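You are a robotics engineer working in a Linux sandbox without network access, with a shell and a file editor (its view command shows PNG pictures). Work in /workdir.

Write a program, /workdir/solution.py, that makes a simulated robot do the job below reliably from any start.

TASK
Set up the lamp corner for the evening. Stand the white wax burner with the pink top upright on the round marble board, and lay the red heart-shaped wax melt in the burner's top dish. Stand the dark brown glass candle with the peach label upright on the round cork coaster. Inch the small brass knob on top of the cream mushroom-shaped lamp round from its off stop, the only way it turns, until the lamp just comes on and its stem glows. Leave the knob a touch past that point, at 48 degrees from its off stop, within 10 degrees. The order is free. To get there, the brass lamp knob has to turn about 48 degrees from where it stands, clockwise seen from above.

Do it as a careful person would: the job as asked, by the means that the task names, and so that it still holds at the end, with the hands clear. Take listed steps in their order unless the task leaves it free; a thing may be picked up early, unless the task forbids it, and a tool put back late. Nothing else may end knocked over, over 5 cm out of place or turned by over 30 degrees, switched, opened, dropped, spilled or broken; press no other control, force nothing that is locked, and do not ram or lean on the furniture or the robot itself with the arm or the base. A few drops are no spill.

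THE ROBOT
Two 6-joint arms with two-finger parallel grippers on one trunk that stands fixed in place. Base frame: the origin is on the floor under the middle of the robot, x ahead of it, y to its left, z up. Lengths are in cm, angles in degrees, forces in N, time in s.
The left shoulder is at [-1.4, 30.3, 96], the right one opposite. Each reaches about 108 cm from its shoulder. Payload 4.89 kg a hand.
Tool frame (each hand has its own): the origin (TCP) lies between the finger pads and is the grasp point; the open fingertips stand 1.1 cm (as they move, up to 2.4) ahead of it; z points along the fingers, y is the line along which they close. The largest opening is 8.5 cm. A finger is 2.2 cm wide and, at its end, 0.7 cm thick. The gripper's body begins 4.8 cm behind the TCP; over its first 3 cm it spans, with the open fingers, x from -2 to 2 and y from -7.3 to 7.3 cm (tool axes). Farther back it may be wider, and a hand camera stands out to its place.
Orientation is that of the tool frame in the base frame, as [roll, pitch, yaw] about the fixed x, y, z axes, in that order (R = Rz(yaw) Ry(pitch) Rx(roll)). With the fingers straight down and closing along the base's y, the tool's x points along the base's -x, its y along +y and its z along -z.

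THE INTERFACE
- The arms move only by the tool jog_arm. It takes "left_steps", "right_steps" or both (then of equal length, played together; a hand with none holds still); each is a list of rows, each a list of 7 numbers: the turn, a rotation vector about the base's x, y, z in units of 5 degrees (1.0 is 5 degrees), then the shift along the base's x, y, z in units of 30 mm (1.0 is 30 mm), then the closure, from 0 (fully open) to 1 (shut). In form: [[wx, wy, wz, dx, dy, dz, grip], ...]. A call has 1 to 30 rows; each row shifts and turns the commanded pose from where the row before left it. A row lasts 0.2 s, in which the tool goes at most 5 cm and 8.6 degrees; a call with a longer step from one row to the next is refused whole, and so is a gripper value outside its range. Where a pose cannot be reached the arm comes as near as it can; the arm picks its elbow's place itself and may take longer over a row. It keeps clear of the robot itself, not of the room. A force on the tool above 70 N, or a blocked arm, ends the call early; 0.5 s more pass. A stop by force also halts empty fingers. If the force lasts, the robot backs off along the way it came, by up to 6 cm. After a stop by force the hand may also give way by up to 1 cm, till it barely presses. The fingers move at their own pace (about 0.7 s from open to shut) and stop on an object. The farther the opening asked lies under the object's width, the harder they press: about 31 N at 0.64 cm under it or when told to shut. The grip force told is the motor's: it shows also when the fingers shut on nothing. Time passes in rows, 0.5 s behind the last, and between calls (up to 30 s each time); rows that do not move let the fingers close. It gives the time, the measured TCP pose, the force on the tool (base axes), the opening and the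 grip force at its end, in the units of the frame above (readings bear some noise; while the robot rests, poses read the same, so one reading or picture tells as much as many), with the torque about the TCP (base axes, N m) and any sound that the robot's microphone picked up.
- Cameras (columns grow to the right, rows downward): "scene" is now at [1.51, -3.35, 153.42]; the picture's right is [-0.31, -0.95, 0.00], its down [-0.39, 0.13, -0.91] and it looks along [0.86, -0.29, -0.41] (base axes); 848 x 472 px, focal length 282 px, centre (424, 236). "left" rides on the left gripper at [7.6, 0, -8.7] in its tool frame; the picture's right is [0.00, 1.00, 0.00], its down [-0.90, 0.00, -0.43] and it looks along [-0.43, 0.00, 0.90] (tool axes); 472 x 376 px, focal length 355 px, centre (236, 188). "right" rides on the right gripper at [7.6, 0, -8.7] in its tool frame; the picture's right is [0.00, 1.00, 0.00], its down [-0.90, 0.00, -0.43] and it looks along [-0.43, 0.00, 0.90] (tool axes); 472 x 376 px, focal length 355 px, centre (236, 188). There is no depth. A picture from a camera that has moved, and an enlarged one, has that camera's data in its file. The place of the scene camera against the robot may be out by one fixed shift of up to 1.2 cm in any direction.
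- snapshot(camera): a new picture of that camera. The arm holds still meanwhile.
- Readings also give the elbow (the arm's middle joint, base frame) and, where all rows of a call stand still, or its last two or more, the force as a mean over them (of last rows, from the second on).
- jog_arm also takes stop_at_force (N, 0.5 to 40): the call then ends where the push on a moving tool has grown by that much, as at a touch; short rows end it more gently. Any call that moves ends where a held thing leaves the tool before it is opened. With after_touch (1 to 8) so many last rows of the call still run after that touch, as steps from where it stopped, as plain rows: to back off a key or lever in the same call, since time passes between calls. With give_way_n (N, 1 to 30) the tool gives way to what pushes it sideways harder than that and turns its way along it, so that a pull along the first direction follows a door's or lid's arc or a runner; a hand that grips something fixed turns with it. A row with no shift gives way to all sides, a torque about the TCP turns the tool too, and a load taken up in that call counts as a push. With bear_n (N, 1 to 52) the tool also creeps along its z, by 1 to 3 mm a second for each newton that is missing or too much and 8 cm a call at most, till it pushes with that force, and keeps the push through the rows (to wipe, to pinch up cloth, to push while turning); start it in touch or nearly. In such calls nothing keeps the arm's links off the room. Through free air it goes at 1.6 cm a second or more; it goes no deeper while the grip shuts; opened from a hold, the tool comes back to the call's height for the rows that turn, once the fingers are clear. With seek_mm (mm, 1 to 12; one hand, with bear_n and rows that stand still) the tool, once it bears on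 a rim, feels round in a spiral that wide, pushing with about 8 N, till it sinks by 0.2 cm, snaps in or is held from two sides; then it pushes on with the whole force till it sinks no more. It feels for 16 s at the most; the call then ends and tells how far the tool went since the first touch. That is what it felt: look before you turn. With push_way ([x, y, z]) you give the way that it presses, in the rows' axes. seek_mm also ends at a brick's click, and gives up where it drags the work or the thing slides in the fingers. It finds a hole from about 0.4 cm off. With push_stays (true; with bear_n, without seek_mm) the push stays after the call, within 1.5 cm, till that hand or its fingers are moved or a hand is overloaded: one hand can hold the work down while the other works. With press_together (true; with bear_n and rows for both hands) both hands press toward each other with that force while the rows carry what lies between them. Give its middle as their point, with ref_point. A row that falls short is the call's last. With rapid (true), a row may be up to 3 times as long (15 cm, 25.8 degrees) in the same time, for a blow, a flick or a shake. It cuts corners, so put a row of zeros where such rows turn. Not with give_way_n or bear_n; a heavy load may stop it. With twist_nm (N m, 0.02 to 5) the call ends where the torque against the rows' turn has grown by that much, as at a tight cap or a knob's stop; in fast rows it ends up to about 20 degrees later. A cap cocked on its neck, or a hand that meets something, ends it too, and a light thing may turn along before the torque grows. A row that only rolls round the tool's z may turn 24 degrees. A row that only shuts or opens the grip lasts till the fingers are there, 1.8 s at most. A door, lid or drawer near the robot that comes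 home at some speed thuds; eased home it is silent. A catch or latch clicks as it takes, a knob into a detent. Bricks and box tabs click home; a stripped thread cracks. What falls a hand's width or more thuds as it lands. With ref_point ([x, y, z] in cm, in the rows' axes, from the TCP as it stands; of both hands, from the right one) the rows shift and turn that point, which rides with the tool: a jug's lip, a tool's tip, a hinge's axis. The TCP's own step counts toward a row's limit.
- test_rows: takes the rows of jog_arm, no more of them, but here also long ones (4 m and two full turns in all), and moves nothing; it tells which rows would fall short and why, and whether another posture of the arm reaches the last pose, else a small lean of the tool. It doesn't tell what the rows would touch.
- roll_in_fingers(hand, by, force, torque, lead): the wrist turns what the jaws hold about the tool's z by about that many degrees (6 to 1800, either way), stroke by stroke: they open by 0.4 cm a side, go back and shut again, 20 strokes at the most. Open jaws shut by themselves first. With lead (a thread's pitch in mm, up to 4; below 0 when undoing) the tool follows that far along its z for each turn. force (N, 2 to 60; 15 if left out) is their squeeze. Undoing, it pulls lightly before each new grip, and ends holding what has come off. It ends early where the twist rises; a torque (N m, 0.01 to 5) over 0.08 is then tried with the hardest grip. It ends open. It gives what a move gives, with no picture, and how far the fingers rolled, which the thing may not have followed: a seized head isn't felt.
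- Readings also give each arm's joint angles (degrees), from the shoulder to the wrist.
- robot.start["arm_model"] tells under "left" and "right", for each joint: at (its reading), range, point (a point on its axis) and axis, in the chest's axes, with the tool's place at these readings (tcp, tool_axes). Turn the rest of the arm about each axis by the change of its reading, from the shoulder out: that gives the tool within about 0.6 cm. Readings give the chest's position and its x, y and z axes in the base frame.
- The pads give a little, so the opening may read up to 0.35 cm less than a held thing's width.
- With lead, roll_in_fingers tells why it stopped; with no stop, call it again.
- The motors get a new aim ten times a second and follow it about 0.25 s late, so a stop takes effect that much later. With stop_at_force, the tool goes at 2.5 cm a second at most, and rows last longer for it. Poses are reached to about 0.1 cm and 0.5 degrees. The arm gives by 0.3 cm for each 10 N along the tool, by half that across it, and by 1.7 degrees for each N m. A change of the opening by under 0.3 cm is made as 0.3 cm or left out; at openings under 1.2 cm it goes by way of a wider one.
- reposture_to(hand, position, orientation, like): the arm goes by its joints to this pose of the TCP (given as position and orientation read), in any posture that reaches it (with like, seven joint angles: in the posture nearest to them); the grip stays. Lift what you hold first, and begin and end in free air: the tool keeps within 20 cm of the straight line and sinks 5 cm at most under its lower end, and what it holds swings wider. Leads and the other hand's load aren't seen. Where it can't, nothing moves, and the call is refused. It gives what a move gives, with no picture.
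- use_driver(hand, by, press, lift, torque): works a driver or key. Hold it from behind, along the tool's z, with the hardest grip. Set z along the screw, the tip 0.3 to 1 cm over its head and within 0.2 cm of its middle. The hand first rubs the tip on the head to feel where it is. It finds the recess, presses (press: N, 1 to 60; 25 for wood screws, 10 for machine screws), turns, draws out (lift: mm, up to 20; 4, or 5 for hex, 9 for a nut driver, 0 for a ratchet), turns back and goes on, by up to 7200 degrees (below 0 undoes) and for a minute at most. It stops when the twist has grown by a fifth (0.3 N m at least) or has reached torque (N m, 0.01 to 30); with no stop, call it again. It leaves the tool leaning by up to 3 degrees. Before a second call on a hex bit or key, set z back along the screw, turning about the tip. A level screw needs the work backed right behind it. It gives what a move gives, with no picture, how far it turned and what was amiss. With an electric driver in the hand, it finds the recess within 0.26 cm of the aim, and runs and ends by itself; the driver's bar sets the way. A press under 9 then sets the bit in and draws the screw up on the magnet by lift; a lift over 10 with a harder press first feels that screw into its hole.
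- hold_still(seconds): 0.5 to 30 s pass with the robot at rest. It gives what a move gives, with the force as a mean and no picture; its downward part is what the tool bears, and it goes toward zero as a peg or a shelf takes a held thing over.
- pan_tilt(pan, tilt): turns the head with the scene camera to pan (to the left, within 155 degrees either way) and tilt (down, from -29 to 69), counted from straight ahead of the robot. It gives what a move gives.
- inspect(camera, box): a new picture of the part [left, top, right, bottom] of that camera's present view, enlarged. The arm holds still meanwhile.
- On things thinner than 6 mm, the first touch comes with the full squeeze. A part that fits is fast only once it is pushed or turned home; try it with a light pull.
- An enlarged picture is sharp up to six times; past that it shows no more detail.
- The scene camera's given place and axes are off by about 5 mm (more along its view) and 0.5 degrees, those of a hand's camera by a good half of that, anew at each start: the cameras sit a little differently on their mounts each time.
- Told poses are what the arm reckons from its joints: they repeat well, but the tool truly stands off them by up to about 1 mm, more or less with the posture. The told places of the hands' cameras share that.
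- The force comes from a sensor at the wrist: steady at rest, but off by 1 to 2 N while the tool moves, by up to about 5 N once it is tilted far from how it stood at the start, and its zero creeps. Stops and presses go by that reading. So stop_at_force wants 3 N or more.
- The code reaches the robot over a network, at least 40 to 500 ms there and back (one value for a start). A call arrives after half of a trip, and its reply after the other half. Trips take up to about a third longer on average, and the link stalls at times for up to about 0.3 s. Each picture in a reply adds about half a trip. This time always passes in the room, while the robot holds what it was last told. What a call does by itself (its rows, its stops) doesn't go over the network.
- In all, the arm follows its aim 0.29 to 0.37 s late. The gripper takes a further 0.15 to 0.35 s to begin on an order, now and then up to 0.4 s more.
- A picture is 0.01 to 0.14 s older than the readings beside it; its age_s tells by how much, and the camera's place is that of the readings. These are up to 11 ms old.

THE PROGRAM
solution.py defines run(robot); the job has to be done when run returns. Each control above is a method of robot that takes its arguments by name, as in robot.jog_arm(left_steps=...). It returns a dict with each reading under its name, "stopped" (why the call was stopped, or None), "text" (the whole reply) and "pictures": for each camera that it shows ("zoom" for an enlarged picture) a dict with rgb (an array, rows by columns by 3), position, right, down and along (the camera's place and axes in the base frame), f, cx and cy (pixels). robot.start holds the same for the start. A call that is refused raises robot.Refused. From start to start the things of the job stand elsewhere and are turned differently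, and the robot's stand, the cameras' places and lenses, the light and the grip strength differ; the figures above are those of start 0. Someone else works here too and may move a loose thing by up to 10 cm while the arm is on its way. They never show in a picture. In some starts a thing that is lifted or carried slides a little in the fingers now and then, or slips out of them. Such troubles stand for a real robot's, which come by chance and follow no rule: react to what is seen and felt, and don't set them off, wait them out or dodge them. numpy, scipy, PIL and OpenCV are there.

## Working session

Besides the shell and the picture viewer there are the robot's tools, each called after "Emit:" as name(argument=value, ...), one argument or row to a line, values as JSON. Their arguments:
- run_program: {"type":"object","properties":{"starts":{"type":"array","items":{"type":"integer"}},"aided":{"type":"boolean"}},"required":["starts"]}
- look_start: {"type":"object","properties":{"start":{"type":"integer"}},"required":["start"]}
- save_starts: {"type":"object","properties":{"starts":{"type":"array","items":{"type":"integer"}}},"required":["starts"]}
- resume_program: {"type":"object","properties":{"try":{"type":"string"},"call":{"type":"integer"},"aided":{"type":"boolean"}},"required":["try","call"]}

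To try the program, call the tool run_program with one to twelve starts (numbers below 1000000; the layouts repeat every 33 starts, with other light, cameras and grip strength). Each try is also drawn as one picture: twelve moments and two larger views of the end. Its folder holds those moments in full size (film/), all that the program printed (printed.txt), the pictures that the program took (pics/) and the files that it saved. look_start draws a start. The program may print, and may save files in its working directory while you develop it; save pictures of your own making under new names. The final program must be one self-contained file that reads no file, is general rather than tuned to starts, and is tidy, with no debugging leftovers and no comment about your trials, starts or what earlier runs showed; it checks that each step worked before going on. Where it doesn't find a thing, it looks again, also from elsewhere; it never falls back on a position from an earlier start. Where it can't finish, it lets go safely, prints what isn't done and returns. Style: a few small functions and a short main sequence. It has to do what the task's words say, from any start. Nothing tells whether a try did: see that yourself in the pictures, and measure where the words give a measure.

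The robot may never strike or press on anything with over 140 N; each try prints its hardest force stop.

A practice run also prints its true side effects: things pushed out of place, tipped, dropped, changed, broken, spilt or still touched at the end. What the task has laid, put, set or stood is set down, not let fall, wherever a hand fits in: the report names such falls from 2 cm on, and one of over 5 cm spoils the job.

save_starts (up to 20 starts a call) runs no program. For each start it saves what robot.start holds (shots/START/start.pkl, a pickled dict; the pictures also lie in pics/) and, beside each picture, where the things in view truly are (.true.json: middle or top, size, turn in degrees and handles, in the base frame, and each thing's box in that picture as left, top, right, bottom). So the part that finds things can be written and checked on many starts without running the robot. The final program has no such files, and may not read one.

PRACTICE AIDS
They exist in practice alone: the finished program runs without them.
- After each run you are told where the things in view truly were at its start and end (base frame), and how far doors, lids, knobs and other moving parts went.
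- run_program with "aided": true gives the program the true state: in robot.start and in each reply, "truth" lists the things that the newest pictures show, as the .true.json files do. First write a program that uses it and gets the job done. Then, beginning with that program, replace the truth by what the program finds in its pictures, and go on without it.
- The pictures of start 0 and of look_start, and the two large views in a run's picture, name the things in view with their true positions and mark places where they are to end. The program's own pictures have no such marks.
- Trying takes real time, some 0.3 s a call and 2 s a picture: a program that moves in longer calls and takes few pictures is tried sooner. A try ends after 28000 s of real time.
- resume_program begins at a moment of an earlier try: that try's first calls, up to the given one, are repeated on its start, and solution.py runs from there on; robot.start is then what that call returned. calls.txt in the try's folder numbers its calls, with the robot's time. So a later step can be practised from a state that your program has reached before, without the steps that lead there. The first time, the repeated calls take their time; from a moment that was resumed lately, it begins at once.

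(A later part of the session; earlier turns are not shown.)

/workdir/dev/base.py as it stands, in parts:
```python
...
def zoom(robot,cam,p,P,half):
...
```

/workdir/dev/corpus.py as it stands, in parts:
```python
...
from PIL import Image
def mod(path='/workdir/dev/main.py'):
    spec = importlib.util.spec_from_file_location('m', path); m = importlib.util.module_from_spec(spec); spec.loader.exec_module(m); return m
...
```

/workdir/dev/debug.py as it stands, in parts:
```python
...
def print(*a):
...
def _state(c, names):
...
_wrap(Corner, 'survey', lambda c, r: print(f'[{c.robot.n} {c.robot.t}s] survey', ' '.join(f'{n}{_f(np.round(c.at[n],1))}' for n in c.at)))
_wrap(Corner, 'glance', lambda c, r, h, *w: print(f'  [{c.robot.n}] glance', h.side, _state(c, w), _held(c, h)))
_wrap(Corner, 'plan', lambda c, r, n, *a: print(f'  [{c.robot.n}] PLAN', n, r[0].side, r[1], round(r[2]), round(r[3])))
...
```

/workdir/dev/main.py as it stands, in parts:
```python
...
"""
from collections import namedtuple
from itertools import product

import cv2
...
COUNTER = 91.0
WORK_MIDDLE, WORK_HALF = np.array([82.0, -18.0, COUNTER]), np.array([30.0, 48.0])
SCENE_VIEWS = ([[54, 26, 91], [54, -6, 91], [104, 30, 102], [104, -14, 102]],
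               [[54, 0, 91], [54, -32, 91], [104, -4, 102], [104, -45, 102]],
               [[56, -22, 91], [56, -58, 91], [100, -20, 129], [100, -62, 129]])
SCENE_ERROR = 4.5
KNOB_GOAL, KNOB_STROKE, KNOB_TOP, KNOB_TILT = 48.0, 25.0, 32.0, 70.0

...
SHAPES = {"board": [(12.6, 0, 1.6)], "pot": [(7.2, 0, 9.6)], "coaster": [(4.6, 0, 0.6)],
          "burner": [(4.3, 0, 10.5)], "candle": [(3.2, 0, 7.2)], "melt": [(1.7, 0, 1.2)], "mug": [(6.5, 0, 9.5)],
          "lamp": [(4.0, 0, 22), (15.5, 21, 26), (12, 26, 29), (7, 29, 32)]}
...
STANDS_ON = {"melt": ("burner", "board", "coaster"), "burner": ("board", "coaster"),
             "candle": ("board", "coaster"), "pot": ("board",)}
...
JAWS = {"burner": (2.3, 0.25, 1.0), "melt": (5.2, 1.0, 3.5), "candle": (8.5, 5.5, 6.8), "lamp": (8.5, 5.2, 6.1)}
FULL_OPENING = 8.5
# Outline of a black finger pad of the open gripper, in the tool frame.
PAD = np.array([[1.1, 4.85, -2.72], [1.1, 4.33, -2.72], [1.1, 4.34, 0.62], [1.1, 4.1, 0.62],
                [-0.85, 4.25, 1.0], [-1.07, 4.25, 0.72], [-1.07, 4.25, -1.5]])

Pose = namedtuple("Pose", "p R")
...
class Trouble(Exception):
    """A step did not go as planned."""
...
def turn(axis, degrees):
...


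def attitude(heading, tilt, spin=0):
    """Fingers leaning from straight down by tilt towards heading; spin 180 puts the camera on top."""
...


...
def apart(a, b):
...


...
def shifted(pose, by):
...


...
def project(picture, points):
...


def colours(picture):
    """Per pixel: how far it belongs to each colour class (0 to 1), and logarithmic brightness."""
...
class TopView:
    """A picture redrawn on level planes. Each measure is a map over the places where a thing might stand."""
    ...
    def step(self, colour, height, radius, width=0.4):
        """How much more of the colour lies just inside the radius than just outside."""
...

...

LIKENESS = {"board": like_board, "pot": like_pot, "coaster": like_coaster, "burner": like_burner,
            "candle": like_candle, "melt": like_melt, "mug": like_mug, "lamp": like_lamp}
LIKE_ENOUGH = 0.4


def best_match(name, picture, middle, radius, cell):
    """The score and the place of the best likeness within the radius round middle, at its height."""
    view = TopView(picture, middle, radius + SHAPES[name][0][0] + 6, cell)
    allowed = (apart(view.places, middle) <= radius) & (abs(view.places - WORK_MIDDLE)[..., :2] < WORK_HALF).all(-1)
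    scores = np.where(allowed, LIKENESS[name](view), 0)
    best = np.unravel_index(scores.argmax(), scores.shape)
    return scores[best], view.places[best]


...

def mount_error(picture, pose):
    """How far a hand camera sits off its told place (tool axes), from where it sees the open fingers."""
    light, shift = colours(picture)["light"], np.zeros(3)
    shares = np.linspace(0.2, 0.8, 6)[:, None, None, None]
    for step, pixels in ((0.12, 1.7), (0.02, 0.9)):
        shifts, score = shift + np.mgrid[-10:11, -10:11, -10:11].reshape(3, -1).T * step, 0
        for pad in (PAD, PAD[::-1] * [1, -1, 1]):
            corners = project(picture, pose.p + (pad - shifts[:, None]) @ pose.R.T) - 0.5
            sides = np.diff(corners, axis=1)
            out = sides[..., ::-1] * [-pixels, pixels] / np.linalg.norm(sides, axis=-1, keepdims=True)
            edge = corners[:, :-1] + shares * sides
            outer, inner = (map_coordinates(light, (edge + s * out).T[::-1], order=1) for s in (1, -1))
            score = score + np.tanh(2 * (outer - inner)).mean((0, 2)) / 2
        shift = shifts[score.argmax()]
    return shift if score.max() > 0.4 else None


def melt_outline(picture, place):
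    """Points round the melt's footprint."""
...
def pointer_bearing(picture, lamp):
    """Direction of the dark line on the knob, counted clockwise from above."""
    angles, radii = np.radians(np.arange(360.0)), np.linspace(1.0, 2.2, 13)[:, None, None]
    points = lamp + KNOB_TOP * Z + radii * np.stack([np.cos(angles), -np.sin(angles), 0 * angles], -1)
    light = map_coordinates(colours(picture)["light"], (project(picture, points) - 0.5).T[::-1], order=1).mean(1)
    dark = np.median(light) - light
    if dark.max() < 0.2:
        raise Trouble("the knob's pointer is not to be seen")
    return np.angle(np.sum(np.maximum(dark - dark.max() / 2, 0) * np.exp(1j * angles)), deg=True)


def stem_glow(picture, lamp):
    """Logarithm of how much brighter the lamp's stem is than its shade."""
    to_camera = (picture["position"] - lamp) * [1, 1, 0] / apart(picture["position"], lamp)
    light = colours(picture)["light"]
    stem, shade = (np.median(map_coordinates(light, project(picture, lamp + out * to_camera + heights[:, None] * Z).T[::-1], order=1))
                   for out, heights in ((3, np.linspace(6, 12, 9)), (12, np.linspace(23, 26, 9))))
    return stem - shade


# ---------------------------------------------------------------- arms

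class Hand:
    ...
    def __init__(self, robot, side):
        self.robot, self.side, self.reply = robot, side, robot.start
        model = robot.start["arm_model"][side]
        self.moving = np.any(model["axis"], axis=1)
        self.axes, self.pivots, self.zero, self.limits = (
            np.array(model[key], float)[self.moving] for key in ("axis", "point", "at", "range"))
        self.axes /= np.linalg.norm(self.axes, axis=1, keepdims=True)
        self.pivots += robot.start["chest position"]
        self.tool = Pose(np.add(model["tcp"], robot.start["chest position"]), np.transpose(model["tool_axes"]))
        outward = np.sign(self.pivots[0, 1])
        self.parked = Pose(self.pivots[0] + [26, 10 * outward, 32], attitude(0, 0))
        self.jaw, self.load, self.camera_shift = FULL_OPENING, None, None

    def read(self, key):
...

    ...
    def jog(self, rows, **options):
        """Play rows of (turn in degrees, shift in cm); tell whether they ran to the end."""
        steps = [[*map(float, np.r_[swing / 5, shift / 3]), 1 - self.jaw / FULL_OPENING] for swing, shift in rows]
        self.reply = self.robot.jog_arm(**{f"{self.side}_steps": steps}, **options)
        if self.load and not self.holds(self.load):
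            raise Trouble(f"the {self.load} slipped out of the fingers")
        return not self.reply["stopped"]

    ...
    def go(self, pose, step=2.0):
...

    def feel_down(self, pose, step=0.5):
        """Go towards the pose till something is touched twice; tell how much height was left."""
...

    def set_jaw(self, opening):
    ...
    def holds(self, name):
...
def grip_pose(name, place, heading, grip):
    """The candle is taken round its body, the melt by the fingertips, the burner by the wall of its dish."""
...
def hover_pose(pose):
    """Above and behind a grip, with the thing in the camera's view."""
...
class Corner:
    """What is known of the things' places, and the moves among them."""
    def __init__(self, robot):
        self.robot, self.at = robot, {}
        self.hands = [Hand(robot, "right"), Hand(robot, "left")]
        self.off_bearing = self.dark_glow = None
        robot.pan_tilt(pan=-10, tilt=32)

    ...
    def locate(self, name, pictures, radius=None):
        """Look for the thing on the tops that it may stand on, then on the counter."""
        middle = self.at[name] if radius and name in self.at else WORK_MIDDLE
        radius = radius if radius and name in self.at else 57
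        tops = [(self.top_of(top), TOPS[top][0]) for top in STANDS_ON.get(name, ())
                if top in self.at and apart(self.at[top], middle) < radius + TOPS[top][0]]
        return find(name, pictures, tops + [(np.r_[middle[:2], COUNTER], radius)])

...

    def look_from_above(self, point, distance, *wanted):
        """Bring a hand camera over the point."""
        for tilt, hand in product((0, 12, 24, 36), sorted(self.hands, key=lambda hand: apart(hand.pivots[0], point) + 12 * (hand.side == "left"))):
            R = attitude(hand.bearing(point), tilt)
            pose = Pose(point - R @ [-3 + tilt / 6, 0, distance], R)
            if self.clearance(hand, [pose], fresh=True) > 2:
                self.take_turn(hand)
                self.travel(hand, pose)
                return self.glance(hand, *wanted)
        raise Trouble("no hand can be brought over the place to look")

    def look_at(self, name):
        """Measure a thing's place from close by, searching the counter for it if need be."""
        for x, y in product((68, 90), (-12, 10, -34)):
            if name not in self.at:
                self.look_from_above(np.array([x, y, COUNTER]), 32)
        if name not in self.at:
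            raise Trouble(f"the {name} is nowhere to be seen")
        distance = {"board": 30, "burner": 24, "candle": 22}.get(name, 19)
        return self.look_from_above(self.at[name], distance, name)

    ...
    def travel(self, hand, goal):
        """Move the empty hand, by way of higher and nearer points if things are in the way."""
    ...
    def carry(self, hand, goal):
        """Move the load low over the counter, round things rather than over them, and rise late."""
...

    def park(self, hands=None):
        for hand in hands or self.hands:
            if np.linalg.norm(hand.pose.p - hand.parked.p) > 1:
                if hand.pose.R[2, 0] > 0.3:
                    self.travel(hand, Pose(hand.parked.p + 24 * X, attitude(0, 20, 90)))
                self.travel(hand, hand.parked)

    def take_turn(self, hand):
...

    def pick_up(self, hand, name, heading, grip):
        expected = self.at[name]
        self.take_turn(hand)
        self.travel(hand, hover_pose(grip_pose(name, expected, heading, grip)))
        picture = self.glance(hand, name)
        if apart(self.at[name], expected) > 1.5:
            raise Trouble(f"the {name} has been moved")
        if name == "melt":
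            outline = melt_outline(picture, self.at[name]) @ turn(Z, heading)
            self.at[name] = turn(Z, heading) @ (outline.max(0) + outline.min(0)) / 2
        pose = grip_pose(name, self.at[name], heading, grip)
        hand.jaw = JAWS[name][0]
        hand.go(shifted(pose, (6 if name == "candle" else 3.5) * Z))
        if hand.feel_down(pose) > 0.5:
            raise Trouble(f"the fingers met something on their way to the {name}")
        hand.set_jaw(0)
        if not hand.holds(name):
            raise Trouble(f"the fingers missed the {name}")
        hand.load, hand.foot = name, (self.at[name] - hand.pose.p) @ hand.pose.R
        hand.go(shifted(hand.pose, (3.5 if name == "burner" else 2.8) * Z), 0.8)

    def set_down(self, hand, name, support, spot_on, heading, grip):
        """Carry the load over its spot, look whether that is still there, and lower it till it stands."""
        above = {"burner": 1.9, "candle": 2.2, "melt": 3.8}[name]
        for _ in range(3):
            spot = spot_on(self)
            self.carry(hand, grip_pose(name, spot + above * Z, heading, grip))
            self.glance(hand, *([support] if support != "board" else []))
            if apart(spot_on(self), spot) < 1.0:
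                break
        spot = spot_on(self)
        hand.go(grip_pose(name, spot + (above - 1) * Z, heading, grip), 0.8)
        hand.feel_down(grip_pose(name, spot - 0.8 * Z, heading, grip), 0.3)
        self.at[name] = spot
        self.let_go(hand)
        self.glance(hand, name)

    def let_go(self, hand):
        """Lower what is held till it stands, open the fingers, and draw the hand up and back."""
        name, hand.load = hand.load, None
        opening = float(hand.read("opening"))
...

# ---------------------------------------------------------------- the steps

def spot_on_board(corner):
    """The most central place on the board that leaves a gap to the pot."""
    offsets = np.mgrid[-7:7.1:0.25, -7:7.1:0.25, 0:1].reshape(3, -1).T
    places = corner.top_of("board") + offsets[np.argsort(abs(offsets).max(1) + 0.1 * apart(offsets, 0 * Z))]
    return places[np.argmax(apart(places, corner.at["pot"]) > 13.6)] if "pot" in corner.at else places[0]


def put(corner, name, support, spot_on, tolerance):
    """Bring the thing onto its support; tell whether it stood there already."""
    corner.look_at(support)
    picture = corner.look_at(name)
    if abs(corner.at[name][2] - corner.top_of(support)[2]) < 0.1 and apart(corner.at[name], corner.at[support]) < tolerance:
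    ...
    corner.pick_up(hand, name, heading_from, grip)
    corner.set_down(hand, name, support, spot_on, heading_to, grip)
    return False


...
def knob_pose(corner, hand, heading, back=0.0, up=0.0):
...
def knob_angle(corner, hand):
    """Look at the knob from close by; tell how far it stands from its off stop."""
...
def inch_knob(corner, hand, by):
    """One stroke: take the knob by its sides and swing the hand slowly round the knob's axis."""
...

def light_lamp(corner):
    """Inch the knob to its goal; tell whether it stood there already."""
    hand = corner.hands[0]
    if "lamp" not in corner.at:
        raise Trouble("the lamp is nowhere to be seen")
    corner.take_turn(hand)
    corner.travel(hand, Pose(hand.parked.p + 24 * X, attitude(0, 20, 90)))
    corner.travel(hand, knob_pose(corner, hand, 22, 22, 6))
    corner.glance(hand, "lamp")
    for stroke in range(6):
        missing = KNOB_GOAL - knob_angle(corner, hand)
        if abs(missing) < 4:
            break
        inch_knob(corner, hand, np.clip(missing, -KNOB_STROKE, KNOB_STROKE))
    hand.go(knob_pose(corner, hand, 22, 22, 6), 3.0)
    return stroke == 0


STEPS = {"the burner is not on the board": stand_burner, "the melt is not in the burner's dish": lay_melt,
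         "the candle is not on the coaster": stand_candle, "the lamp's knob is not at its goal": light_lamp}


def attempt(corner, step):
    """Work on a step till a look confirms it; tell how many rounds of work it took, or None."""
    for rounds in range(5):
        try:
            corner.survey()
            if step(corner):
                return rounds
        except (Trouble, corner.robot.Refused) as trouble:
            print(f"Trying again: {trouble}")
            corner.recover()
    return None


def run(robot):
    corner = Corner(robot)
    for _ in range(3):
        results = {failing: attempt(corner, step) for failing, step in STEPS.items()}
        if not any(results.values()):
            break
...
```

```bash
cd /workdir && cp dev/main.py dev/main_v1.py && python3 - <<'E'
s=open('dev/main.py').read()
def cut(a,b,new):
    global s
    i=s.index(a); j=s.index(b,i) if b else len(s)
    s=s[:i]+new+s[j:]
def rep(a,b):
    global s
    assert s.count(a)==1,(a,s.count(a))
    s=s.replace(a,b)
rep("from collections import namedtuple\n","from collections import namedtuple\nfrom contextlib import suppress\n")
rep("SCENE_ERROR = 4.5\nKNOB_GOAL, KNOB_STROKE, KNOB_TOP, KNOB_TILT = 48.0, 25.0, 32.0, 70.0",
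    "SCENE_ERROR = 3.0\nKNOB_GOAL, KNOB_NEAR, KNOB_STROKE, KNOB_TOP, KNOB_TILT = 48.0, 3.0, 25.0, 32.0, 70.0")
rep('''FULL_OPENING = 8.5
''','''FULL_OPENING = 8.5
# Heights over the grip: where the fingertips clear the thing, of the lift, and of the arrival over the new spot.
HEIGHTS = {"burner": (3.5, 3.5, 1.9), "melt": (3.5, 2.8, 3.8), "candle": (6.0, 2.8, 2.2)}
''')
cut('LIKENESS = {"board"','LIKE_ENOUGH','''LIKENESS = {"board": like_board, "pot": like_pot, "mug": like_mug, "burner": like_burner,
            "coaster": like_coaster, "candle": like_candle, "melt": like_melt, "lamp": like_lamp}
''')
cut('def best_match(','def mount_error','''def best_match(name, picture, middle, radius, cell, taken=()):
    """The score and the place of the best likeness within the radius round middle, at its height."""
    view = TopView(picture, middle, radius + SHAPES[name][0][0] + 6, cell)
    allowed = (apart(view.places, middle) <= radius) & (abs(view.places - WORK_MIDDLE)[..., :2] < WORK_HALF).all(-1)
    for place, size in taken:
        allowed &= apart(view.places, place) > size
    scores = np.where(allowed, LIKENESS[name](view), 0)
    best = np.unravel_index(scores.argmax(), scores.shape)
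    return scores[best], view.places[best].copy()


def find(name, pictures, regions, taken):
    """The thing's place in the first region where a picture shows it, or None. Regions are (middle, radius)."""
    for middle, radius in regions:
        matches = [(*best_match(name, picture, middle, radius, 0.2, taken), picture) for picture in pictures]
        score, place, picture = max(matches, key=lambda match: match[0])
        if score > LIKE_ENOUGH:
            return best_match(name, picture, place, 0.4, 0.05)[1]
    return None


def brightness(picture, points):
    return map_coordinates(colours(picture)["light"], np.moveaxis(project(picture, points) - 0.5, -1, 0)[::-1], order=1)


''')
rep('''    light = map_coordinates(colours(picture)["light"], (project(picture, points) - 0.5).T[::-1], order=1).mean(1)
''','''    light = brightness(picture, points).mean(0)
''')
cut('def stem_glow(','# ---------------------------------------------------------------- arms','''def stem_glows(picture, lamp):
    """Whether the lamp's stem is clearly brighter than its shade."""
    stem, shade = (np.median(brightness(picture, lamp + np.linspace(low * Z, high * Z, 9))) for low, high in ((10, 17), (25, 28)))
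    return stem - shade > 0.2


''')
rep('''        self.jaw, self.load, self.camera_shift = FULL_OPENING, None, None
''','''        self.jaw, self.camera_shift = FULL_OPENING, None
        self.load = self.foot = self.lifted_at = None
''')
rep('''            raise Trouble(f"the {self.load} slipped out of the fingers")
''','''            lost, self.load = self.load, None
            raise Trouble(f"the {lost} slipped out of the fingers")
''')
rep('''        self.off_bearing = self.dark_glow = None
''','''        self.head_shift, self.overview = 0 * Z, None
        self.knob, self.off_bearing = 0.0, None
''')
cut('''        return find(name, pictures, tops''','    def look_from_above','''        taken = [(self.at[other], SHAPES[other][0][0]) for other in ("pot", "mug", "burner")
                 if other in self.at and other not in (name, *STANDS_ON.get(name, ())) and name != "board"]
        return find(name, pictures, tops + [(np.r_[middle[:2], COUNTER], radius)], taken)

    def scene_pictures(self):
        whole = self.robot.snapshot(camera="scene")["pictures"]["scene"]
        corners = [np.clip(project(whole, view), 0, whole["rgb"].shape[1::-1]) for view in SCENE_VIEWS]
        boxes = [[int(v) for v in (*c.min(0), *c.max(0))] for c in corners]
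        zooms = [self.robot.inspect(camera="scene", box=box)["pictures"]["zoom"] for box in boxes]
        return [dict(zoom, position=zoom["position"] + self.head_shift) for zoom in zooms]

    def survey(self):
        """Park the arms and look over the counter from the head; closer sightings stand unless a thing has moved."""
        self.park(self.hands)
        self.overview = self.scene_pictures()
        for name in LIKENESS:
            place, error = self.locate(name, self.overview), SCENE_ERROR * (2 if name == "lamp" else 1)
            if place is not None and (name not in self.at or apart(place, self.at[name]) > error):
                self.at[name] = place

    def glance(self, hand, wanted, needed=True):
        """Update the wanted thing and those near the hand's camera; a needed one that is not there is forgotten."""
        picture = hand.picture()
        for name in LIKENESS:
            near = name not in self.at or apart(self.at[name], hand.pose.p) < 32 and name not in ("board", "lamp")
            if name != hand.load and (name == wanted or near):
                place = self.locate(name, [picture], 13)
                if place is not None:
                    self.at[name] = place
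                elif name == wanted and needed:
                    self.at.pop(name, None)
                    raise Trouble(f"the {name} is not where it was seen")
        return picture

''')
rep("def look_from_above(self, point, distance, *wanted):","def look_from_above(self, point, distance, wanted=None):")
rep("return self.glance(hand, *wanted)","return self.glance(hand, wanted)")
rep('{"board": 30, "burner": 24, "candle": 22}','{"board": 30, "pot": 30, "burner": 24, "candle": 22}')
rep('''    def park(self, hands=None):
        for hand in hands or self.hands:''','''    def park(self, hands):
        for hand in hands:''')
cut('    def pick_up(','# ---------------------------------------------------------------- the steps','''    def pick_up(self, hand, name, heading, grip):
        """Come down to the thing, looking twice whether it is still there, then grip it and lift it."""
        expected, (clear, lift, _) = self.at[name], HEIGHTS[name]
        self.take_turn(hand)
        self.travel(hand, hover_pose(grip_pose(name, expected, heading, grip)))
        picture = self.glance(hand, name)
        if apart(self.at[name], expected) > 1.5:
            raise Trouble(f"the {name} has been moved")
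        place = self.at[name]
        if name == "melt":
            outline = melt_outline(picture, place) @ turn(Z, heading)
            place = turn(Z, heading) @ (outline.max(0) + outline.min(0)) / 2
        pose = grip_pose(name, place, heading, grip)
        hand.jaw = JAWS[name][0]
        hand.go(shifted(pose, clear * Z))
        self.glance(hand, name, needed=False)
        if apart(self.at[name], place) > 0.9:
            raise Trouble(f"the {name} has been moved")
        if hand.feel_down(pose) > 0.5:
            raise Trouble(f"the fingers met something on their way to the {name}")
        hand.set_jaw(0)
        if not hand.holds(name):
            raise Trouble(f"the fingers missed the {name}")
        hand.load, hand.foot = name, (place - hand.pose.p) @ hand.pose.R
        hand.lifted_at = shifted(hand.pose, lift * Z)
        hand.go(hand.lifted_at, 0.8)

    def set_down(self, hand, support, spot_on, heading, grip):
        """Carry the load over its spot, look whether that is still there, and lower it till it stands."""
        name, arrival = hand.load, HEIGHTS[hand.load][2]
        for _ in range(3):
            spot = spot_on(self)
            self.carry(hand, grip_pose(name, spot + arrival * Z, heading, grip))
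            self.glance(hand, None if support == "board" else support)
            if apart(spot_on(self), spot) < 1.0:
                break
        spot = spot_on(self)
        hand.go(grip_pose(name, spot + arrival * Z, heading, grip), 0.8)
        if not 0.5 < hand.feel_down(grip_pose(name, spot - 1.0 * Z, heading, grip), 0.3) < arrival + 0.3:
            hand.go(shifted(hand.pose, arrival * Z), 0.8)
            raise Trouble(f"the {name} did not touch down at the height of the {support}")
        self.at[name] = spot
        self.let_go(hand)
        self.glance(hand, name)

    def let_go(self, hand):
        """Open the fingers a little, and draw the hand up and back."""
        hand.load, pose = None, hand.pose
        hand.set_jaw(max(hand.jaw, hand.read("opening") + (1.7 if hand.read("opening") > 3.5 else 1.0)))
        hand.go(shifted(pose, 3.5 * Z), 1.0)
        hand.jaw = FULL_OPENING
        hand.go(hover_pose(pose))

    def recover(self):
        """Put what is still held back where it came from, and get the hands free."""
        for hand in self.hands:
            if hand.load:
                with suppress(Trouble):
                    hand.jog([(0 * Z, 0 * Z)])
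                    self.carry(hand, hand.lifted_at)
            if hand.load:
                foot = hand.pose.p + hand.pose.R @ hand.foot
                hand.feel_down(shifted(hand.pose, (COUNTER - 1.0 - foot[2]) * Z), 0.3)
            if hand.jaw < FULL_OPENING or hand.pose.p[2] < COUNTER + 14:
                self.let_go(hand)


''')
rep('''def spot_on_board(corner):''','''def align_head(corner):
    """Correct the scene camera's told place by the pot, as a hand camera sees it."""
    rough = corner.at.get("pot")
    if rough is not None:
        corner.look_at("pot")
        ray, error = rough + 9.2 * Z - corner.overview[0]["position"], corner.at["pot"] - rough
        if np.linalg.norm(error) > 8:
            raise Trouble("the pot has been moved")
        corner.head_shift = error - ray * (error @ ray) / (ray @ ray)
        corner.at.clear()
    return True


def spot_on_board(corner):''')
rep("corner.set_down(hand, name, support,","corner.set_down(hand, support,")
cut('def light_lamp(',None,'''def light_lamp(corner):
    """Inch the knob to its goal; tell whether it stood there already, with the stem glowing."""
    hand = corner.hands[0]
    if "lamp" not in corner.at:
        raise Trouble("the lamp is nowhere to be seen")
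    if abs(KNOB_GOAL - corner.knob) < KNOB_NEAR and stem_glows(corner.overview[-1], corner.at["lamp"]):
        return True
    corner.travel(hand, Pose(hand.parked.p + 24 * X, attitude(0, 20, 90)))
    corner.travel(hand, knob_pose(corner, hand, 22, 22, 6))
    corner.glance(hand, "lamp")
    for _ in range(6):
        corner.knob = knob_angle(corner, hand)
        if abs(KNOB_GOAL - corner.knob) < KNOB_NEAR:
            break
        inch_knob(corner, hand, np.clip(KNOB_GOAL - corner.knob, -KNOB_STROKE, KNOB_STROKE))
    hand.go(knob_pose(corner, hand, 22, 22, 6), 3.0)
    return False


STEPS = {"the burner on the board": stand_burner, "the melt in the burner's dish": lay_melt,
         "the candle on the coaster": stand_candle, "the lamp lit, with its knob at 48 degrees": light_lamp}


def attempt(corner, step):
    """Work on a step till a look confirms it; tell how many rounds of work it took, or None."""
    for rounds in range(6):
        try:
            corner.recover()
            corner.survey()
            if step(corner):
                return rounds
        except (Trouble, corner.robot.Refused) as trouble:
            print(f"Trying again: {trouble}")
    return None


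def run(robot):
    corner = Corner(robot)
    attempt(corner, align_head)
    for _ in range(3):
        rounds = {aim: attempt(corner, step) for aim, step in STEPS.items()}
        if not any(rounds.values()):
            break
    attempt(corner, lambda corner: True)
    undone = [aim for aim in STEPS if rounds[aim] is None]
    print("Not done: " + "; ".join(undone) if undone else "The lamp corner is set up.")
''')
open('dev/main.py','w').write(s)
d=open('dev/debug.py').read()
d=d.replace("lambda c, r, h, *w: print(f'  [{c.robot.n}] glance', h.side, _state(c, w),","lambda c, r, h, w: print(f'  [{c.robot.n}] glance', h.side, _state(c, [w] if w else []), 'F', h.read('force'),")
open('dev/debug.py','w').write(d)
E
cat dev/main.py dev/debug.py > solution.py; python3 -c "import ast;ast.parse(open('/workdir/solution.py').read())"
python3 -c "
import random; random.seed(1)
print([33*random.randrange(3,30000)+k for k in (5,6,7,9,10,11,12,14,15,16,17,18)])"
```

```text
[145370, 615588, 916450, 867612, 826000, 68321, 275925, 127592, 535836, 822970, 486140, 510759]
```

```bash
cd /workdir && python3 - <<'E'
s=open('dev/main.py').read()
s=s.replace('''        hand.load, pose = None, hand.pose
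        hand.set_jaw(max(hand.jaw, hand.read("opening") + (1.7 if hand.read("opening") > 3.5 else 1.0)))
''','''        pose, play, hand.load = hand.pose, 0.9 if hand.load == "melt" else 1.8, None
        hand.set_jaw(max(hand.jaw, hand.read("opening") + play))
''')
open('dev/main.py','w').write(s)
E
cat dev/main.py dev/debug.py > solution.py
```

```text
(no output)
```

Emit:
run_program(
  starts=[145370,615588,916450,867612,826000,68321,275925,127592,535836,822970,486140,510759],
)

```text
start 145370: the program ran to its end; ended at 306 s after 179 calls; force stops 0; side effects: none; picture: runs/010_start145370/film.png
truly, at the start (base frame, cm): wax burner middle [78.8, -16.4, 96.3], turned 145.0 degrees; marble board top [73.2, -42.5, 92.6], turned 180.0 degrees; wax melt middle [61.5, -1.2, 91.6], turned -149.0 degrees; wax burner dish top [78.8, -16.4, 99.4], turned 145.0 degrees; jar candle middle [64.2, -13.7, 94.6], turned -53.0 degrees; cork coaster middle [70.3, 9.9, 91.3], turned -112.0 degrees; brass lamp knob middle [99.3, -42.2, 122.2], turned to 0.0 degrees (shut 0.0, open 90.0)
truly, at the end (base frame, cm): wax burner middle [69.3, -38.0, 97.9], turned 129.0 degrees; marble board top [73.2, -42.5, 92.6], turned 180.0 degrees; wax melt middle [69.6, -37.7, 101.6], turned 145.0 degrees; wax burner dish top [69.3, -38.0, 101.0], turned 129.0 degrees; jar candle middle [70.4, 10.0, 95.2], turned -40.0 degrees; cork coaster middle [70.3, 9.9, 91.3], turned -112.0 degrees; brass lamp knob middle [99.3, -42.2, 122.2], turned to 46.2 degrees (shut 0.0, open 90.0)
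truly, parts that move: brass lamp knob turns from 0 (shut) to 90 (open) degrees: 0 at the start, 0 to 46.2 on the way, 46.2 at the end; speaker play button slides from 0 (shut) to 3 (open) mm: -0 at the start, -0 to -0 on the way, -0 at the end; volume up button slides from 0 (shut) to 3 (open) mm: -0 at the start, -0 to -0 on the way, -0 at the end; pod lid turns from 0 (shut) to 95 (open) degrees: -0 at the start, -0 to -0 on the way, -0 at the end; top baking drawer slides from 0 (shut) to 390 (open) mm: 0 at the start, 0 to 0 on the way, 0 at the end; left socket switch turns from -10 (shut) to 10 (open) degrees: 10 at the start, 10 to 10 on the way, 10 at the end
The lamp corner is set up.

start 615588: the program ran to its end; ended at 416 s after 250 calls; force stops 0; side effects: none; picture: runs/010_start615588/film.png
truly, at the start (base frame, cm): wax burner middle [87.7, -17.0, 96.3], turned 59.0 degrees; marble board top [73.2, -42.5, 92.6], turned -180.0 degrees; wax melt middle [66.9, -22.6, 91.6], turned -172.0 degrees; wax burner dish top [87.7, -17.0, 99.4], turned 59.0 degrees; jar candle middle [62.6, 7.0, 94.6], turned 102.0 degrees; cork coaster middle [87.4, 4.9, 91.3], turned 27.0 degrees; brass lamp knob middle [99.3, -42.2, 122.2], turned to 0.0 degrees (shut 0.0, open 90.0)
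truly, at the end (base frame, cm): wax burner middle [69.4, -38.3, 97.9], turned 46.0 degrees; marble board top [73.2, -42.5, 92.6], turned -180.0 degrees; wax melt middle [69.4, -38.2, 101.6], turned 159.0 degrees; wax burner dish top [69.4, -38.3, 101.0], turned 46.0 degrees; jar candle middle [87.5, 4.9, 95.2], turned 109.0 degrees; cork coaster middle [87.4, 4.9, 91.3], turned 27.0 degrees; brass lamp knob middle [99.3, -42.2, 122.2], turned to 48.6 degrees (shut 0.0, open 90.0)
truly, parts that move: brass lamp knob turns from 0 (shut) to 90 (open) degrees: 0 at the start, 0 to 48.6 on the way, 48.6 at the end; speaker play button slides from 0 (shut) to 3 (open) mm: -0 at the start, -0 to -0 on the way, -0 at the end; volume down button slides from 0 (shut) to 3 (open) mm: -0 at the start, -0 to -0 on the way, -0 at the end; volume up button slides from 0 (shut) to 3 (open) mm: -0 at the start, -0 to -0 on the way, -0 at the end; pod lid turns from 0 (shut) to 95 (open) degrees: -0 at the start, -0 to -0 on the way, -0 at the end; top baking drawer slides from 0 (shut) to 390 (open) mm: 0 at the start, 0 to 0 on the way, 0 at the end
Trying again: the board is not where it was seen
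Trying again: the right arm has no clear way
Trying again: the right arm has no clear way
Trying again: the right arm has no clear way
Trying again: the right arm has no clear way
Trying again: the right arm has no clear way
Trying again: the right arm has no clear way
Trying again: the right arm has no clear way
Trying again: the right arm has no clear way
Trying again: the right arm has no clear way
Trying again: the right arm has no clear way
Trying again: the right arm has no clear way
Trying again: the right arm has no clear way
Not done: the candle on the coaster

start 916450: the program ran to its end; ended at 349 s after 179 calls; force stops 0; side effects: none; picture: runs/010_start916450/film.png
truly, at the start (base frame, cm): wax burner middle [77.7, -21.3, 96.3], turned -71.0 degrees; marble board top [73.2, -42.5, 92.6], turned -180.0 degrees; wax melt middle [64.6, 0.1, 91.6], turned 114.0 degrees; wax burner dish top [77.7, -21.3, 99.4], turned -71.0 degrees; jar candle middle [59.2, 8.3, 94.6], turned 103.0 degrees; cork coaster middle [62.7, -14.8, 91.3], turned 119.0 degrees; brass lamp knob middle [99.3, -42.2, 122.2], turned to 0.0 degrees (shut 0.0, open 90.0)
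truly, at the end (base frame, cm): wax burner middle [69.2, -38.3, 97.9], turned -83.0 degrees; marble board top [73.2, -42.5, 92.6], turned -180.0 degrees; wax melt middle [69.5, -38.5, 101.6], turned 22.0 degrees; wax burner dish top [69.2, -38.3, 101.0], turned -83.0 degrees; jar candle middle [62.8, -14.7, 95.2], turned 85.0 degrees; cork coaster middle [62.7, -14.8, 91.3], turned 119.0 degrees; brass lamp knob middle [99.3, -42.2, 122.2], turned to 48.0 degrees (shut 0.0, open 90.0)
truly, parts that move: brass lamp knob turns from 0 (shut) to 90 (open) degrees: 0 at the start, 0 to 48 on the way, 48 at the end; speaker play button slides from 0 (shut) to 3 (open) mm: -0 at the start, -0 to -0 on the way, -0 at the end; volume down button slides from 0 (shut) to 3 (open) mm: -0 at the start, -0 to -0 on the way, -0 at the end; top baking drawer slides from 0 (shut) to 390 (open) mm: 0 at the start, 0 to 0 on the way, 0 at the end; volume up button slides from 0 (shut) to 3 (open) mm: -0 at the start, -0 to -0 on the way, -0 at the end
The lamp corner is set up.

start 867612: the program ran to its end; ended at 346 s after 199 calls; force stops 0; side effects: none; picture: runs/010_start867612/film.png
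truly, at the start (base frame, cm): wax burner middle [74.7, -11.8, 96.3], turned -157.0 degrees; marble board top [78.2, -42.5, 92.6], turned 180.0 degrees; wax melt middle [74.2, -2.1, 91.6], turned -22.0 degrees; wax burner dish top [74.7, -11.8, 99.4], turned -157.0 degrees; jar candle middle [65.1, 3.8, 94.6], turned 17.0 degrees; cork coaster middle [97.2, 4.2, 91.3], turned -39.0 degrees; brass lamp knob middle [104.3, -42.2, 122.2], turned to 0.0 degrees (shut 0.0, open 90.0)
truly, at the end (base frame, cm): wax burner middle [74.1, -38.4, 97.9], turned -178.0 degrees; marble board top [78.2, -42.5, 92.6], turned 180.0 degrees; wax melt middle [74.0, -38.6, 101.6], turned -19.0 degrees; wax burner dish top [74.2, -38.4, 101.0], turned -178.0 degrees; jar candle middle [97.3, 4.1, 95.2], turned 21.0 degrees; cork coaster middle [97.2, 4.1, 91.3], turned -39.0 degrees; brass lamp knob middle [104.3, -42.2, 122.2], turned to 48.2 degrees (shut 0.0, open 90.0)
truly, parts that move: brass lamp knob turns from 0 (shut) to 90 (open) degrees: 0 at the start, 0 to 48.3 on the way, 48.2 at the end; speaker play button slides from 0 (shut) to 3 (open) mm: -0 at the start, -0 to -0 on the way, -0 at the end; volume down button slides from 0 (shut) to 3 (open) mm: -0 at the start, -0 to -0 on the way, -0 at the end; volume up button slides from 0 (shut) to 3 (open) mm: -0 at the start, -0 to -0 on the way, -0 at the end; pod lid turns from 0 (shut) to 95 (open) degrees: -0 at the start, -0 to -0 on the way, -0 at the end; top baking drawer slides from 0 (shut) to 390 (open) mm: 0 at the start, 0 to 0 on the way, 0 at the end
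Trying again: the fingers met something on their way to the candle
The lamp corner is set up.

start 826000: the program ran to its end; ended at 380 s after 217 calls; force stops 0; side effects: none; picture: runs/010_start826000/film.png
truly, at the start (base frame, cm): wax burner middle [75.1, -18.6, 96.3], turned 22.0 degrees; marble board top [73.2, -47.5, 92.6], turned -180.0 degrees; wax melt middle [65.5, -27.0, 91.6], turned -153.0 degrees; wax burner dish top [75.1, -18.6, 99.4], turned 22.0 degrees; jar candle middle [64.6, -7.5, 94.6], turned 74.0 degrees; cork coaster middle [87.9, -16.0, 91.3], turned 162.0 degrees
truly, at the end (base frame, cm): wax burner middle [69.6, -43.1, 97.9], turned 0.0 degrees; marble board top [73.2, -47.5, 92.6], turned -180.0 degrees; wax melt middle [69.5, -43.0, 101.6], turned 178.0 degrees; wax burner dish top [69.6, -43.1, 101.0], turned 0.0 degrees; jar candle middle [88.0, -16.0, 95.2], turned 61.0 degrees; cork coaster middle [87.9, -16.0, 91.3], turned 162.0 degrees; brass lamp knob middle [99.3, -47.2, 122.2], turned to 47.2 degrees (shut 0.0, open 90.0)
truly, parts that move: brass lamp knob turns from 0 (shut) to 90 (open) degrees: 0 at the start, 0 to 47.3 on the way, 47.2 at the end; speaker play button slides from 0 (shut) to 3 (open) mm: -0 at the start, -0 to -0 on the way, -0 at the end; volume up button slides from 0 (shut) to 3 (open) mm: -0 at the start, -0 to -0 on the way, -0 at the end
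Trying again: the board is not where it was seen
The lamp corner is set up.

start 68321: the program ran to its end; ended at 324 s after 181 calls; force stops 0; side effects: none; picture: runs/010_start68321/film.png
truly, at the start (base frame, cm): wax burner middle [79.1, -14.9, 96.3], turned -30.0 degrees; marble board top [73.2, -37.5, 92.6], turned 180.0 degrees; wax melt middle [65.6, -14.6, 91.6], turned 35.0 degrees; wax burner dish top [79.1, -14.9, 99.4], turned -30.0 degrees; jar candle middle [59.5, 7.1, 94.6], turned 104.0 degrees; cork coaster middle [77.0, 7.0, 91.3], turned -66.0 degrees; brass lamp knob middle [99.3, -37.2, 122.2], turned to 0.0 degrees (shut 0.0, open 90.0)
truly, at the end (base frame, cm): wax burner middle [69.4, -33.2, 97.9], turned -42.0 degrees; marble board top [73.2, -37.5, 92.6], turned 180.0 degrees; wax melt middle [69.1, -33.4, 101.6], turned -22.0 degrees; wax burner dish top [69.4, -33.2, 101.0], turned -42.0 degrees; jar candle middle [77.0, 6.9, 95.2], turned 115.0 degrees; cork coaster middle [77.0, 7.0, 91.3], turned -66.0 degrees; brass lamp knob middle [99.3, -37.2, 122.2], turned to 47.5 degrees (shut 0.0, open 90.0)
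truly, parts that move: brass lamp knob turns from 0 (shut) to 90 (open) degrees: 0 at the start, 0 to 47.5 on the way, 47.5 at the end; speaker play button slides from 0 (shut) to 3 (open) mm: -0 at the start, -0 to -0 on the way, -0 at the end; volume down button slides from 0 (shut) to 3 (open) mm: -0 at the start, -0 to -0 on the way, -0 at the end; pod lid turns from 0 (shut) to 95 (open) degrees: -0 at the start, -0 to -0 on the way, -0 at the end; volume up button slides from 0 (shut) to 3 (open) mm: -0 at the start, -0 to -0 on the way, -0 at the end
The lamp corner is set up.

start 275925: the program ran to its end; ended at 302 s after 179 calls; force stops 0; side effects: none; picture: runs/010_start275925/film.png
truly, at the start (base frame, cm): wax burner middle [87.1, -17.6, 96.3], turned -146.0 degrees; marble board top [73.2, -42.5, 92.6], turned 180.0 degrees; wax melt middle [69.2, -24.6, 91.6], turned -160.0 degrees; wax burner dish top [87.1, -17.6, 99.4], turned -146.0 degrees; jar candle middle [61.3, 4.3, 94.6], turned -50.0 degrees; cork coaster middle [88.0, -0.4, 91.3], turned -75.0 degrees
truly, at the end (base frame, cm): wax burner middle [69.6, -38.0, 97.9], turned -174.0 degrees; marble board top [73.2, -42.5, 92.6], turned 180.0 degrees; wax melt middle [69.2, -37.7, 101.6], turned -113.0 degrees; wax burner dish top [69.6, -38.0, 101.0], turned -174.0 degrees; jar candle middle [88.1, -0.4, 95.2], turned -63.0 degrees; cork coaster middle [88.0, -0.4, 91.3], turned -75.0 degrees; brass lamp knob middle [99.3, -42.2, 122.2], turned to 47.8 degrees (shut 0.0, open 90.0)
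truly, parts that move: brass lamp knob turns from 0 (shut) to 90 (open) degrees: 0 at the start, 0 to 47.9 on the way, 47.8 at the end; speaker play button slides from 0 (shut) to 3 (open) mm: -0 at the start, -0 to -0 on the way, -0 at the end; volume up button slides from 0 (shut) to 3 (open) mm: -0 at the start, -0 to -0 on the way, -0 at the end; pod lid turns from 0 (shut) to 95 (open) degrees: -0 at the start, -0 to -0 on the way, -0 at the end; left socket switch turns from -10 (shut) to 10 (open) degrees: 10 at the start, 10 to 10 on the way, 10 at the end
The lamp corner is set up.

start 127592: the program ran to its end; ended at 646 s after 342 calls; force stops 0; side effects: cork coaster was pushed out of place; picture: runs/010_start127592/film.png
truly, at the start (base frame, cm): wax burner middle [82.1, -12.5, 96.3], turned 49.0 degrees; marble board top [73.2, -37.5, 92.6], turned 180.0 degrees; wax melt middle [70.2, -4.5, 91.6], turned -178.0 degrees; wax burner dish top [82.1, -12.5, 99.4], turned 49.0 degrees; jar candle middle [62.0, 5.3, 94.6], turned -146.0 degrees; cork coaster middle [79.1, 14.8, 91.3], turned 128.0 degrees; brass lamp knob middle [99.3, -37.2, 122.2], turned to 0.0 degrees (shut 0.0, open 90.0)
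truly, at the end (base frame, cm): wax burner middle [69.2, -33.2, 97.9], turned 15.0 degrees; marble board top [73.2, -37.5, 92.6], turned 180.0 degrees; wax melt middle [69.6, -32.7, 101.6], turned 135.0 degrees; wax burner dish top [69.2, -33.2, 101.0], turned 15.0 degrees; jar candle middle [83.4, 17.3, 94.6], turned -86.0 degrees; cork coaster middle [90.4, 20.3, 91.3], turned 131.0 degrees; brass lamp knob middle [99.3, -37.2, 122.2], turned to 48.6 degrees (shut 0.0, open 90.0)
truly, parts that move: brass lamp knob turns from 0 (shut) to 90 (open) degrees: 0 at the start, 0 to 48.6 on the way, 48.6 at the end; speaker play button slides from 0 (shut) to 3 (open) mm: -0 at the start, -0 to -0 on the way, -0 at the end; volume down button slides from 0 (shut) to 3 (open) mm: -0 at the start, -0 to -0 on the way, -0 at the end; pod lid turns from 0 (shut) to 95 (open) degrees: -0 at the start, -0 to -0 on the way, -0 at the end; top baking drawer slides from 0 (shut) to 390 (open) mm: 0 at the start, 0 to 0 on the way, 0 at the end; volume up button slides from 0 (shut) to 3 (open) mm: -0 at the start, -0 to -0 on the way, -0 at the end
Trying again: the candle slipped out of the fingers
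Trying again: no hand can bring the candle to the coaster
Trying again: no hand can bring the candle to the coaster
Trying again: no hand can bring the candle to the coaster
Trying again: no hand can bring the candle to the coaster
Trying again: no hand can bring the candle to the coaster
Trying again: the board is not where it was seen
Trying again: no hand can bring the candle to the coaster
Trying again: no hand can bring the candle to the coaster
Trying again: no hand can bring the candle to the coaster
Trying again: no hand can bring the candle to the coaster
Trying again: no hand can bring the candle to the coaster
Trying again: no hand can bring the candle to the coaster
Trying again: no hand can bring the candle to the coaster
Trying again: no hand can bring the candle to the coaster
Trying again: no hand can bring the candle to the coaster
Trying again: no hand can bring the candle to the coaster
Trying again: no hand can bring the candle to the coaster
Trying again: no hand can bring the candle to the coaster
Not done: the candle on the coaster

start 535836: the program ran to its end; ended at 302 s after 179 calls; force stops 0; side effects: none; picture: runs/010_start535836/film.png
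truly, at the start (base frame, cm): wax burner middle [89.1, -21.7, 96.3], turned 146.0 degrees; marble board top [73.2, -47.5, 92.6], turned 180.0 degrees; wax melt middle [63.5, -14.9, 91.6], turned 113.0 degrees; wax burner dish top [89.1, -21.7, 99.4], turned 146.0 degrees; jar candle middle [79.9, 1.8, 94.6], turned 143.0 degrees; cork coaster middle [96.9, -3.7, 91.3], turned 18.0 degrees; brass lamp knob middle [99.3, -47.2, 122.2], turned to 0.0 degrees (shut 0.0, open 90.0)
truly, at the end (base frame, cm): wax burner middle [69.6, -43.4, 97.9], turned 135.0 degrees; marble board top [73.2, -47.5, 92.6], turned 180.0 degrees; wax melt middle [69.5, -43.4, 101.6], turned 87.0 degrees; wax burner dish top [69.6, -43.4, 101.0], turned 135.0 degrees; jar candle middle [97.2, -3.6, 95.2], turned 135.0 degrees; cork coaster middle [96.9, -3.7, 91.3], turned 18.0 degrees; brass lamp knob middle [99.3, -47.2, 122.2], turned to 47.3 degrees (shut 0.0, open 90.0)
truly, parts that move: brass lamp knob turns from 0 (shut) to 90 (open) degrees: 0 at the start, 0 to 47.3 on the way, 47.3 at the end; speaker play button slides from 0 (shut) to 3 (open) mm: -0 at the start, -0 to -0 on the way, -0 at the end; volume up button slides from 0 (shut) to 3 (open) mm: -0 at the start, -0 to -0 on the way, -0 at the end; pod lid turns from 0 (shut) to 95 (open) degrees: -0 at the start, -0 to -0 on the way, -0 at the end; top baking drawer slides from 0 (shut) to 390 (open) mm: 0 at the start, 0 to 0 on the way, 0 at the end
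The lamp corner is set up.

start 822970: the program ran to its end; ended at 325 s after 180 calls; force stops 0; side effects: none; picture: runs/010_start822970/film.png
truly, at the start (base frame, cm): wax burner middle [61.4, -15.4, 96.3], turned 174.0 degrees; marble board top [73.2, -37.5, 92.6], turned -180.0 degrees; wax melt middle [84.1, -16.8, 91.6], turned -98.0 degrees; wax burner dish top [61.4, -15.4, 99.4], turned 174.0 degrees; jar candle middle [69.8, 14.1, 94.6], turned -20.0 degrees; cork coaster middle [64.0, 0.0, 91.3], turned 30.0 degrees; brass lamp knob middle [99.3, -37.2, 122.2], turned to 0.0 degrees (shut 0.0, open 90.0)
truly, at the end (base frame, cm): wax burner middle [69.4, -33.0, 97.9], turned 154.0 degrees; marble board top [73.2, -37.5, 92.6], turned -180.0 degrees; wax melt middle [69.1, -32.9, 101.6], turned -94.0 degrees; wax burner dish top [69.4, -33.0, 101.0], turned 154.0 degrees; jar candle middle [64.0, 0.0, 95.2], turned -32.0 degrees; cork coaster middle [64.0, 0.0, 91.3], turned 30.0 degrees; brass lamp knob middle [99.3, -37.2, 122.2], turned to 47.5 degrees (shut 0.0, open 90.0)
truly, parts that move: brass lamp knob turns from 0 (shut) to 90 (open) degrees: 0 at the start, 0 to 47.7 on the way, 47.5 at the end; speaker play button slides from 0 (shut) to 3 (open) mm: -0 at the start, -0 to -0 on the way, -0 at the end; volume down button slides from 0 (shut) to 3 (open) mm: -0 at the start, -0 to -0 on the way, -0 at the end; pod lid turns from 0 (shut) to 95 (open) degrees: -0 at the start, -0 to -0 on the way, -0 at the end; top baking drawer slides from 0 (shut) to 390 (open) mm: 0 at the start, 0 to 0 on the way, 0 at the end; volume up button slides from 0 (shut) to 3 (open) mm: -0 at the start, -0 to -0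 on the way, -0 at the end
The lamp corner is set up.

start 486140: the program ran to its end; ended at 304 s after 179 calls; force stops 0; side effects: none; picture: runs/010_start486140/film.png
truly, at the start (base frame, cm): wax burner middle [75.9, -20.2, 96.3], turned 41.0 degrees; marble board top [73.2, -47.5, 92.6], turned -180.0 degrees; wax melt middle [58.2, -24.9, 91.6], turned -70.0 degrees; wax burner dish top [75.9, -20.2, 99.4], turned 41.0 degrees; jar candle middle [62.5, -2.0, 94.6], turned -50.0 degrees; cork coaster middle [61.7, -16.0, 91.3], turned -180.0 degrees; brass lamp knob middle [99.3, -47.2, 122.2], turned to 0.0 degrees (shut 0.0, open 90.0)
truly, at the end (base frame, cm): wax burner middle [69.3, -43.4, 97.9], turned 25.0 degrees; marble board top [73.2, -47.5, 92.6], turned -180.0 degrees; wax melt middle [69.2, -43.2, 101.6], turned -110.0 degrees; wax burner dish top [69.3, -43.4, 101.0], turned 25.0 degrees; jar candle middle [61.8, -16.0, 95.2], turned -60.0 degrees; cork coaster middle [61.7, -16.0, 91.3], turned -180.0 degrees; brass lamp knob middle [99.4, -47.2, 122.2], turned to 47.1 degrees (shut 0.0, open 90.0)
truly, parts that move: brass lamp knob turns from 0 (shut) to 90 (open) degrees: 0 at the start, 0 to 47.1 on the way, 47.1 at the end; speaker play button slides from 0 (shut) to 3 (open) mm: -0 at the start, -0 to -0 on the way, -0 at the end; volume up button slides from 0 (shut) to 3 (open) mm: -0 at the start, -0 to -0 on the way, -0 at the end; left socket switch turns from -10 (shut) to 10 (open) degrees: 10 at the start, 10 to 10 on the way, 10 at the end
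The lamp corner is set up.

start 510759: the program ran to its end; ended at 366 s after 209 calls; force stops 0; side effects: cork coaster was pushed out of place; picture: runs/010_start510759/film.png
truly, at the start (base frame, cm): wax burner middle [61.2, -1.9, 96.3], turned -106.0 degrees; marble board top [73.2, -42.5, 92.6], turned 180.0 degrees; wax melt middle [61.8, -23.6, 91.6], turned -177.0 degrees; wax burner dish top [61.2, -1.9, 99.4], turned -106.0 degrees; jar candle middle [71.8, 11.6, 94.6], turned -102.0 degrees; cork coaster middle [93.0, -19.3, 91.3], turned 86.0 degrees; brass lamp knob middle [99.3, -42.2, 122.2], turned to 0.0 degrees (shut 0.0, open 90.0)
truly, at the end (base frame, cm): wax burner middle [69.3, -38.0, 97.9], turned -141.0 degrees; marble board top [73.2, -42.5, 92.6], turned 180.0 degrees; wax melt middle [69.4, -37.7, 101.6], turned 169.0 degrees; wax burner dish top [69.3, -38.0, 101.0], turned -141.0 degrees; jar candle middle [72.2, 11.3, 94.6], turned -105.0 degrees; cork coaster middle [101.2, -32.3, 91.3], turned 85.0 degrees; brass lamp knob middle [100.0, -42.7, 122.2], turned to 46.8 degrees (shut 0.0, open 90.0)
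truly, parts that move: brass lamp knob turns from 0 (shut) to 90 (open) degrees: 0 at the start, 0 to 47 on the way, 46.8 at the end; speaker play button slides from 0 (shut) to 3 (open) mm: -0 at the start, -0 to -0 on the way, -0 at the end; volume up button slides from 0 (shut) to 3 (open) mm: -0 at the start, -0 to -0 on the way, -0 at the end; pod lid turns from 0 (shut) to 95 (open) degrees: -0 at the start, -0 to -0 on the way, -0 at the end; top baking drawer slides from 0 (shut) to 390 (open) mm: 0 at the start, 0 to 0 on the way, 0 at the end; volume down button slides from 0 (shut) to 3 (open) mm: -0 at the start, -0 to -0 on the way, -0 at the end
Trying again: the right arm has no clear way
Trying again: no hand can be brought over the place to look
Trying again: no hand can be brought over the place to look
Trying again: no hand can be brought over the place to look
Trying again: no hand can be brought over the place to look
Trying again: no hand can be brought over the place to look
Trying again: no hand can be brought over the place to look
Trying again: no hand can be brought over the place to look
Trying again: no hand can be brought over the place to look
Trying again: no hand can be brought over the place to look
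Trying again: no hand can be brought over the place to look
Trying again: no hand can be brought over the place to look
Not done: the candle on the coaster
```

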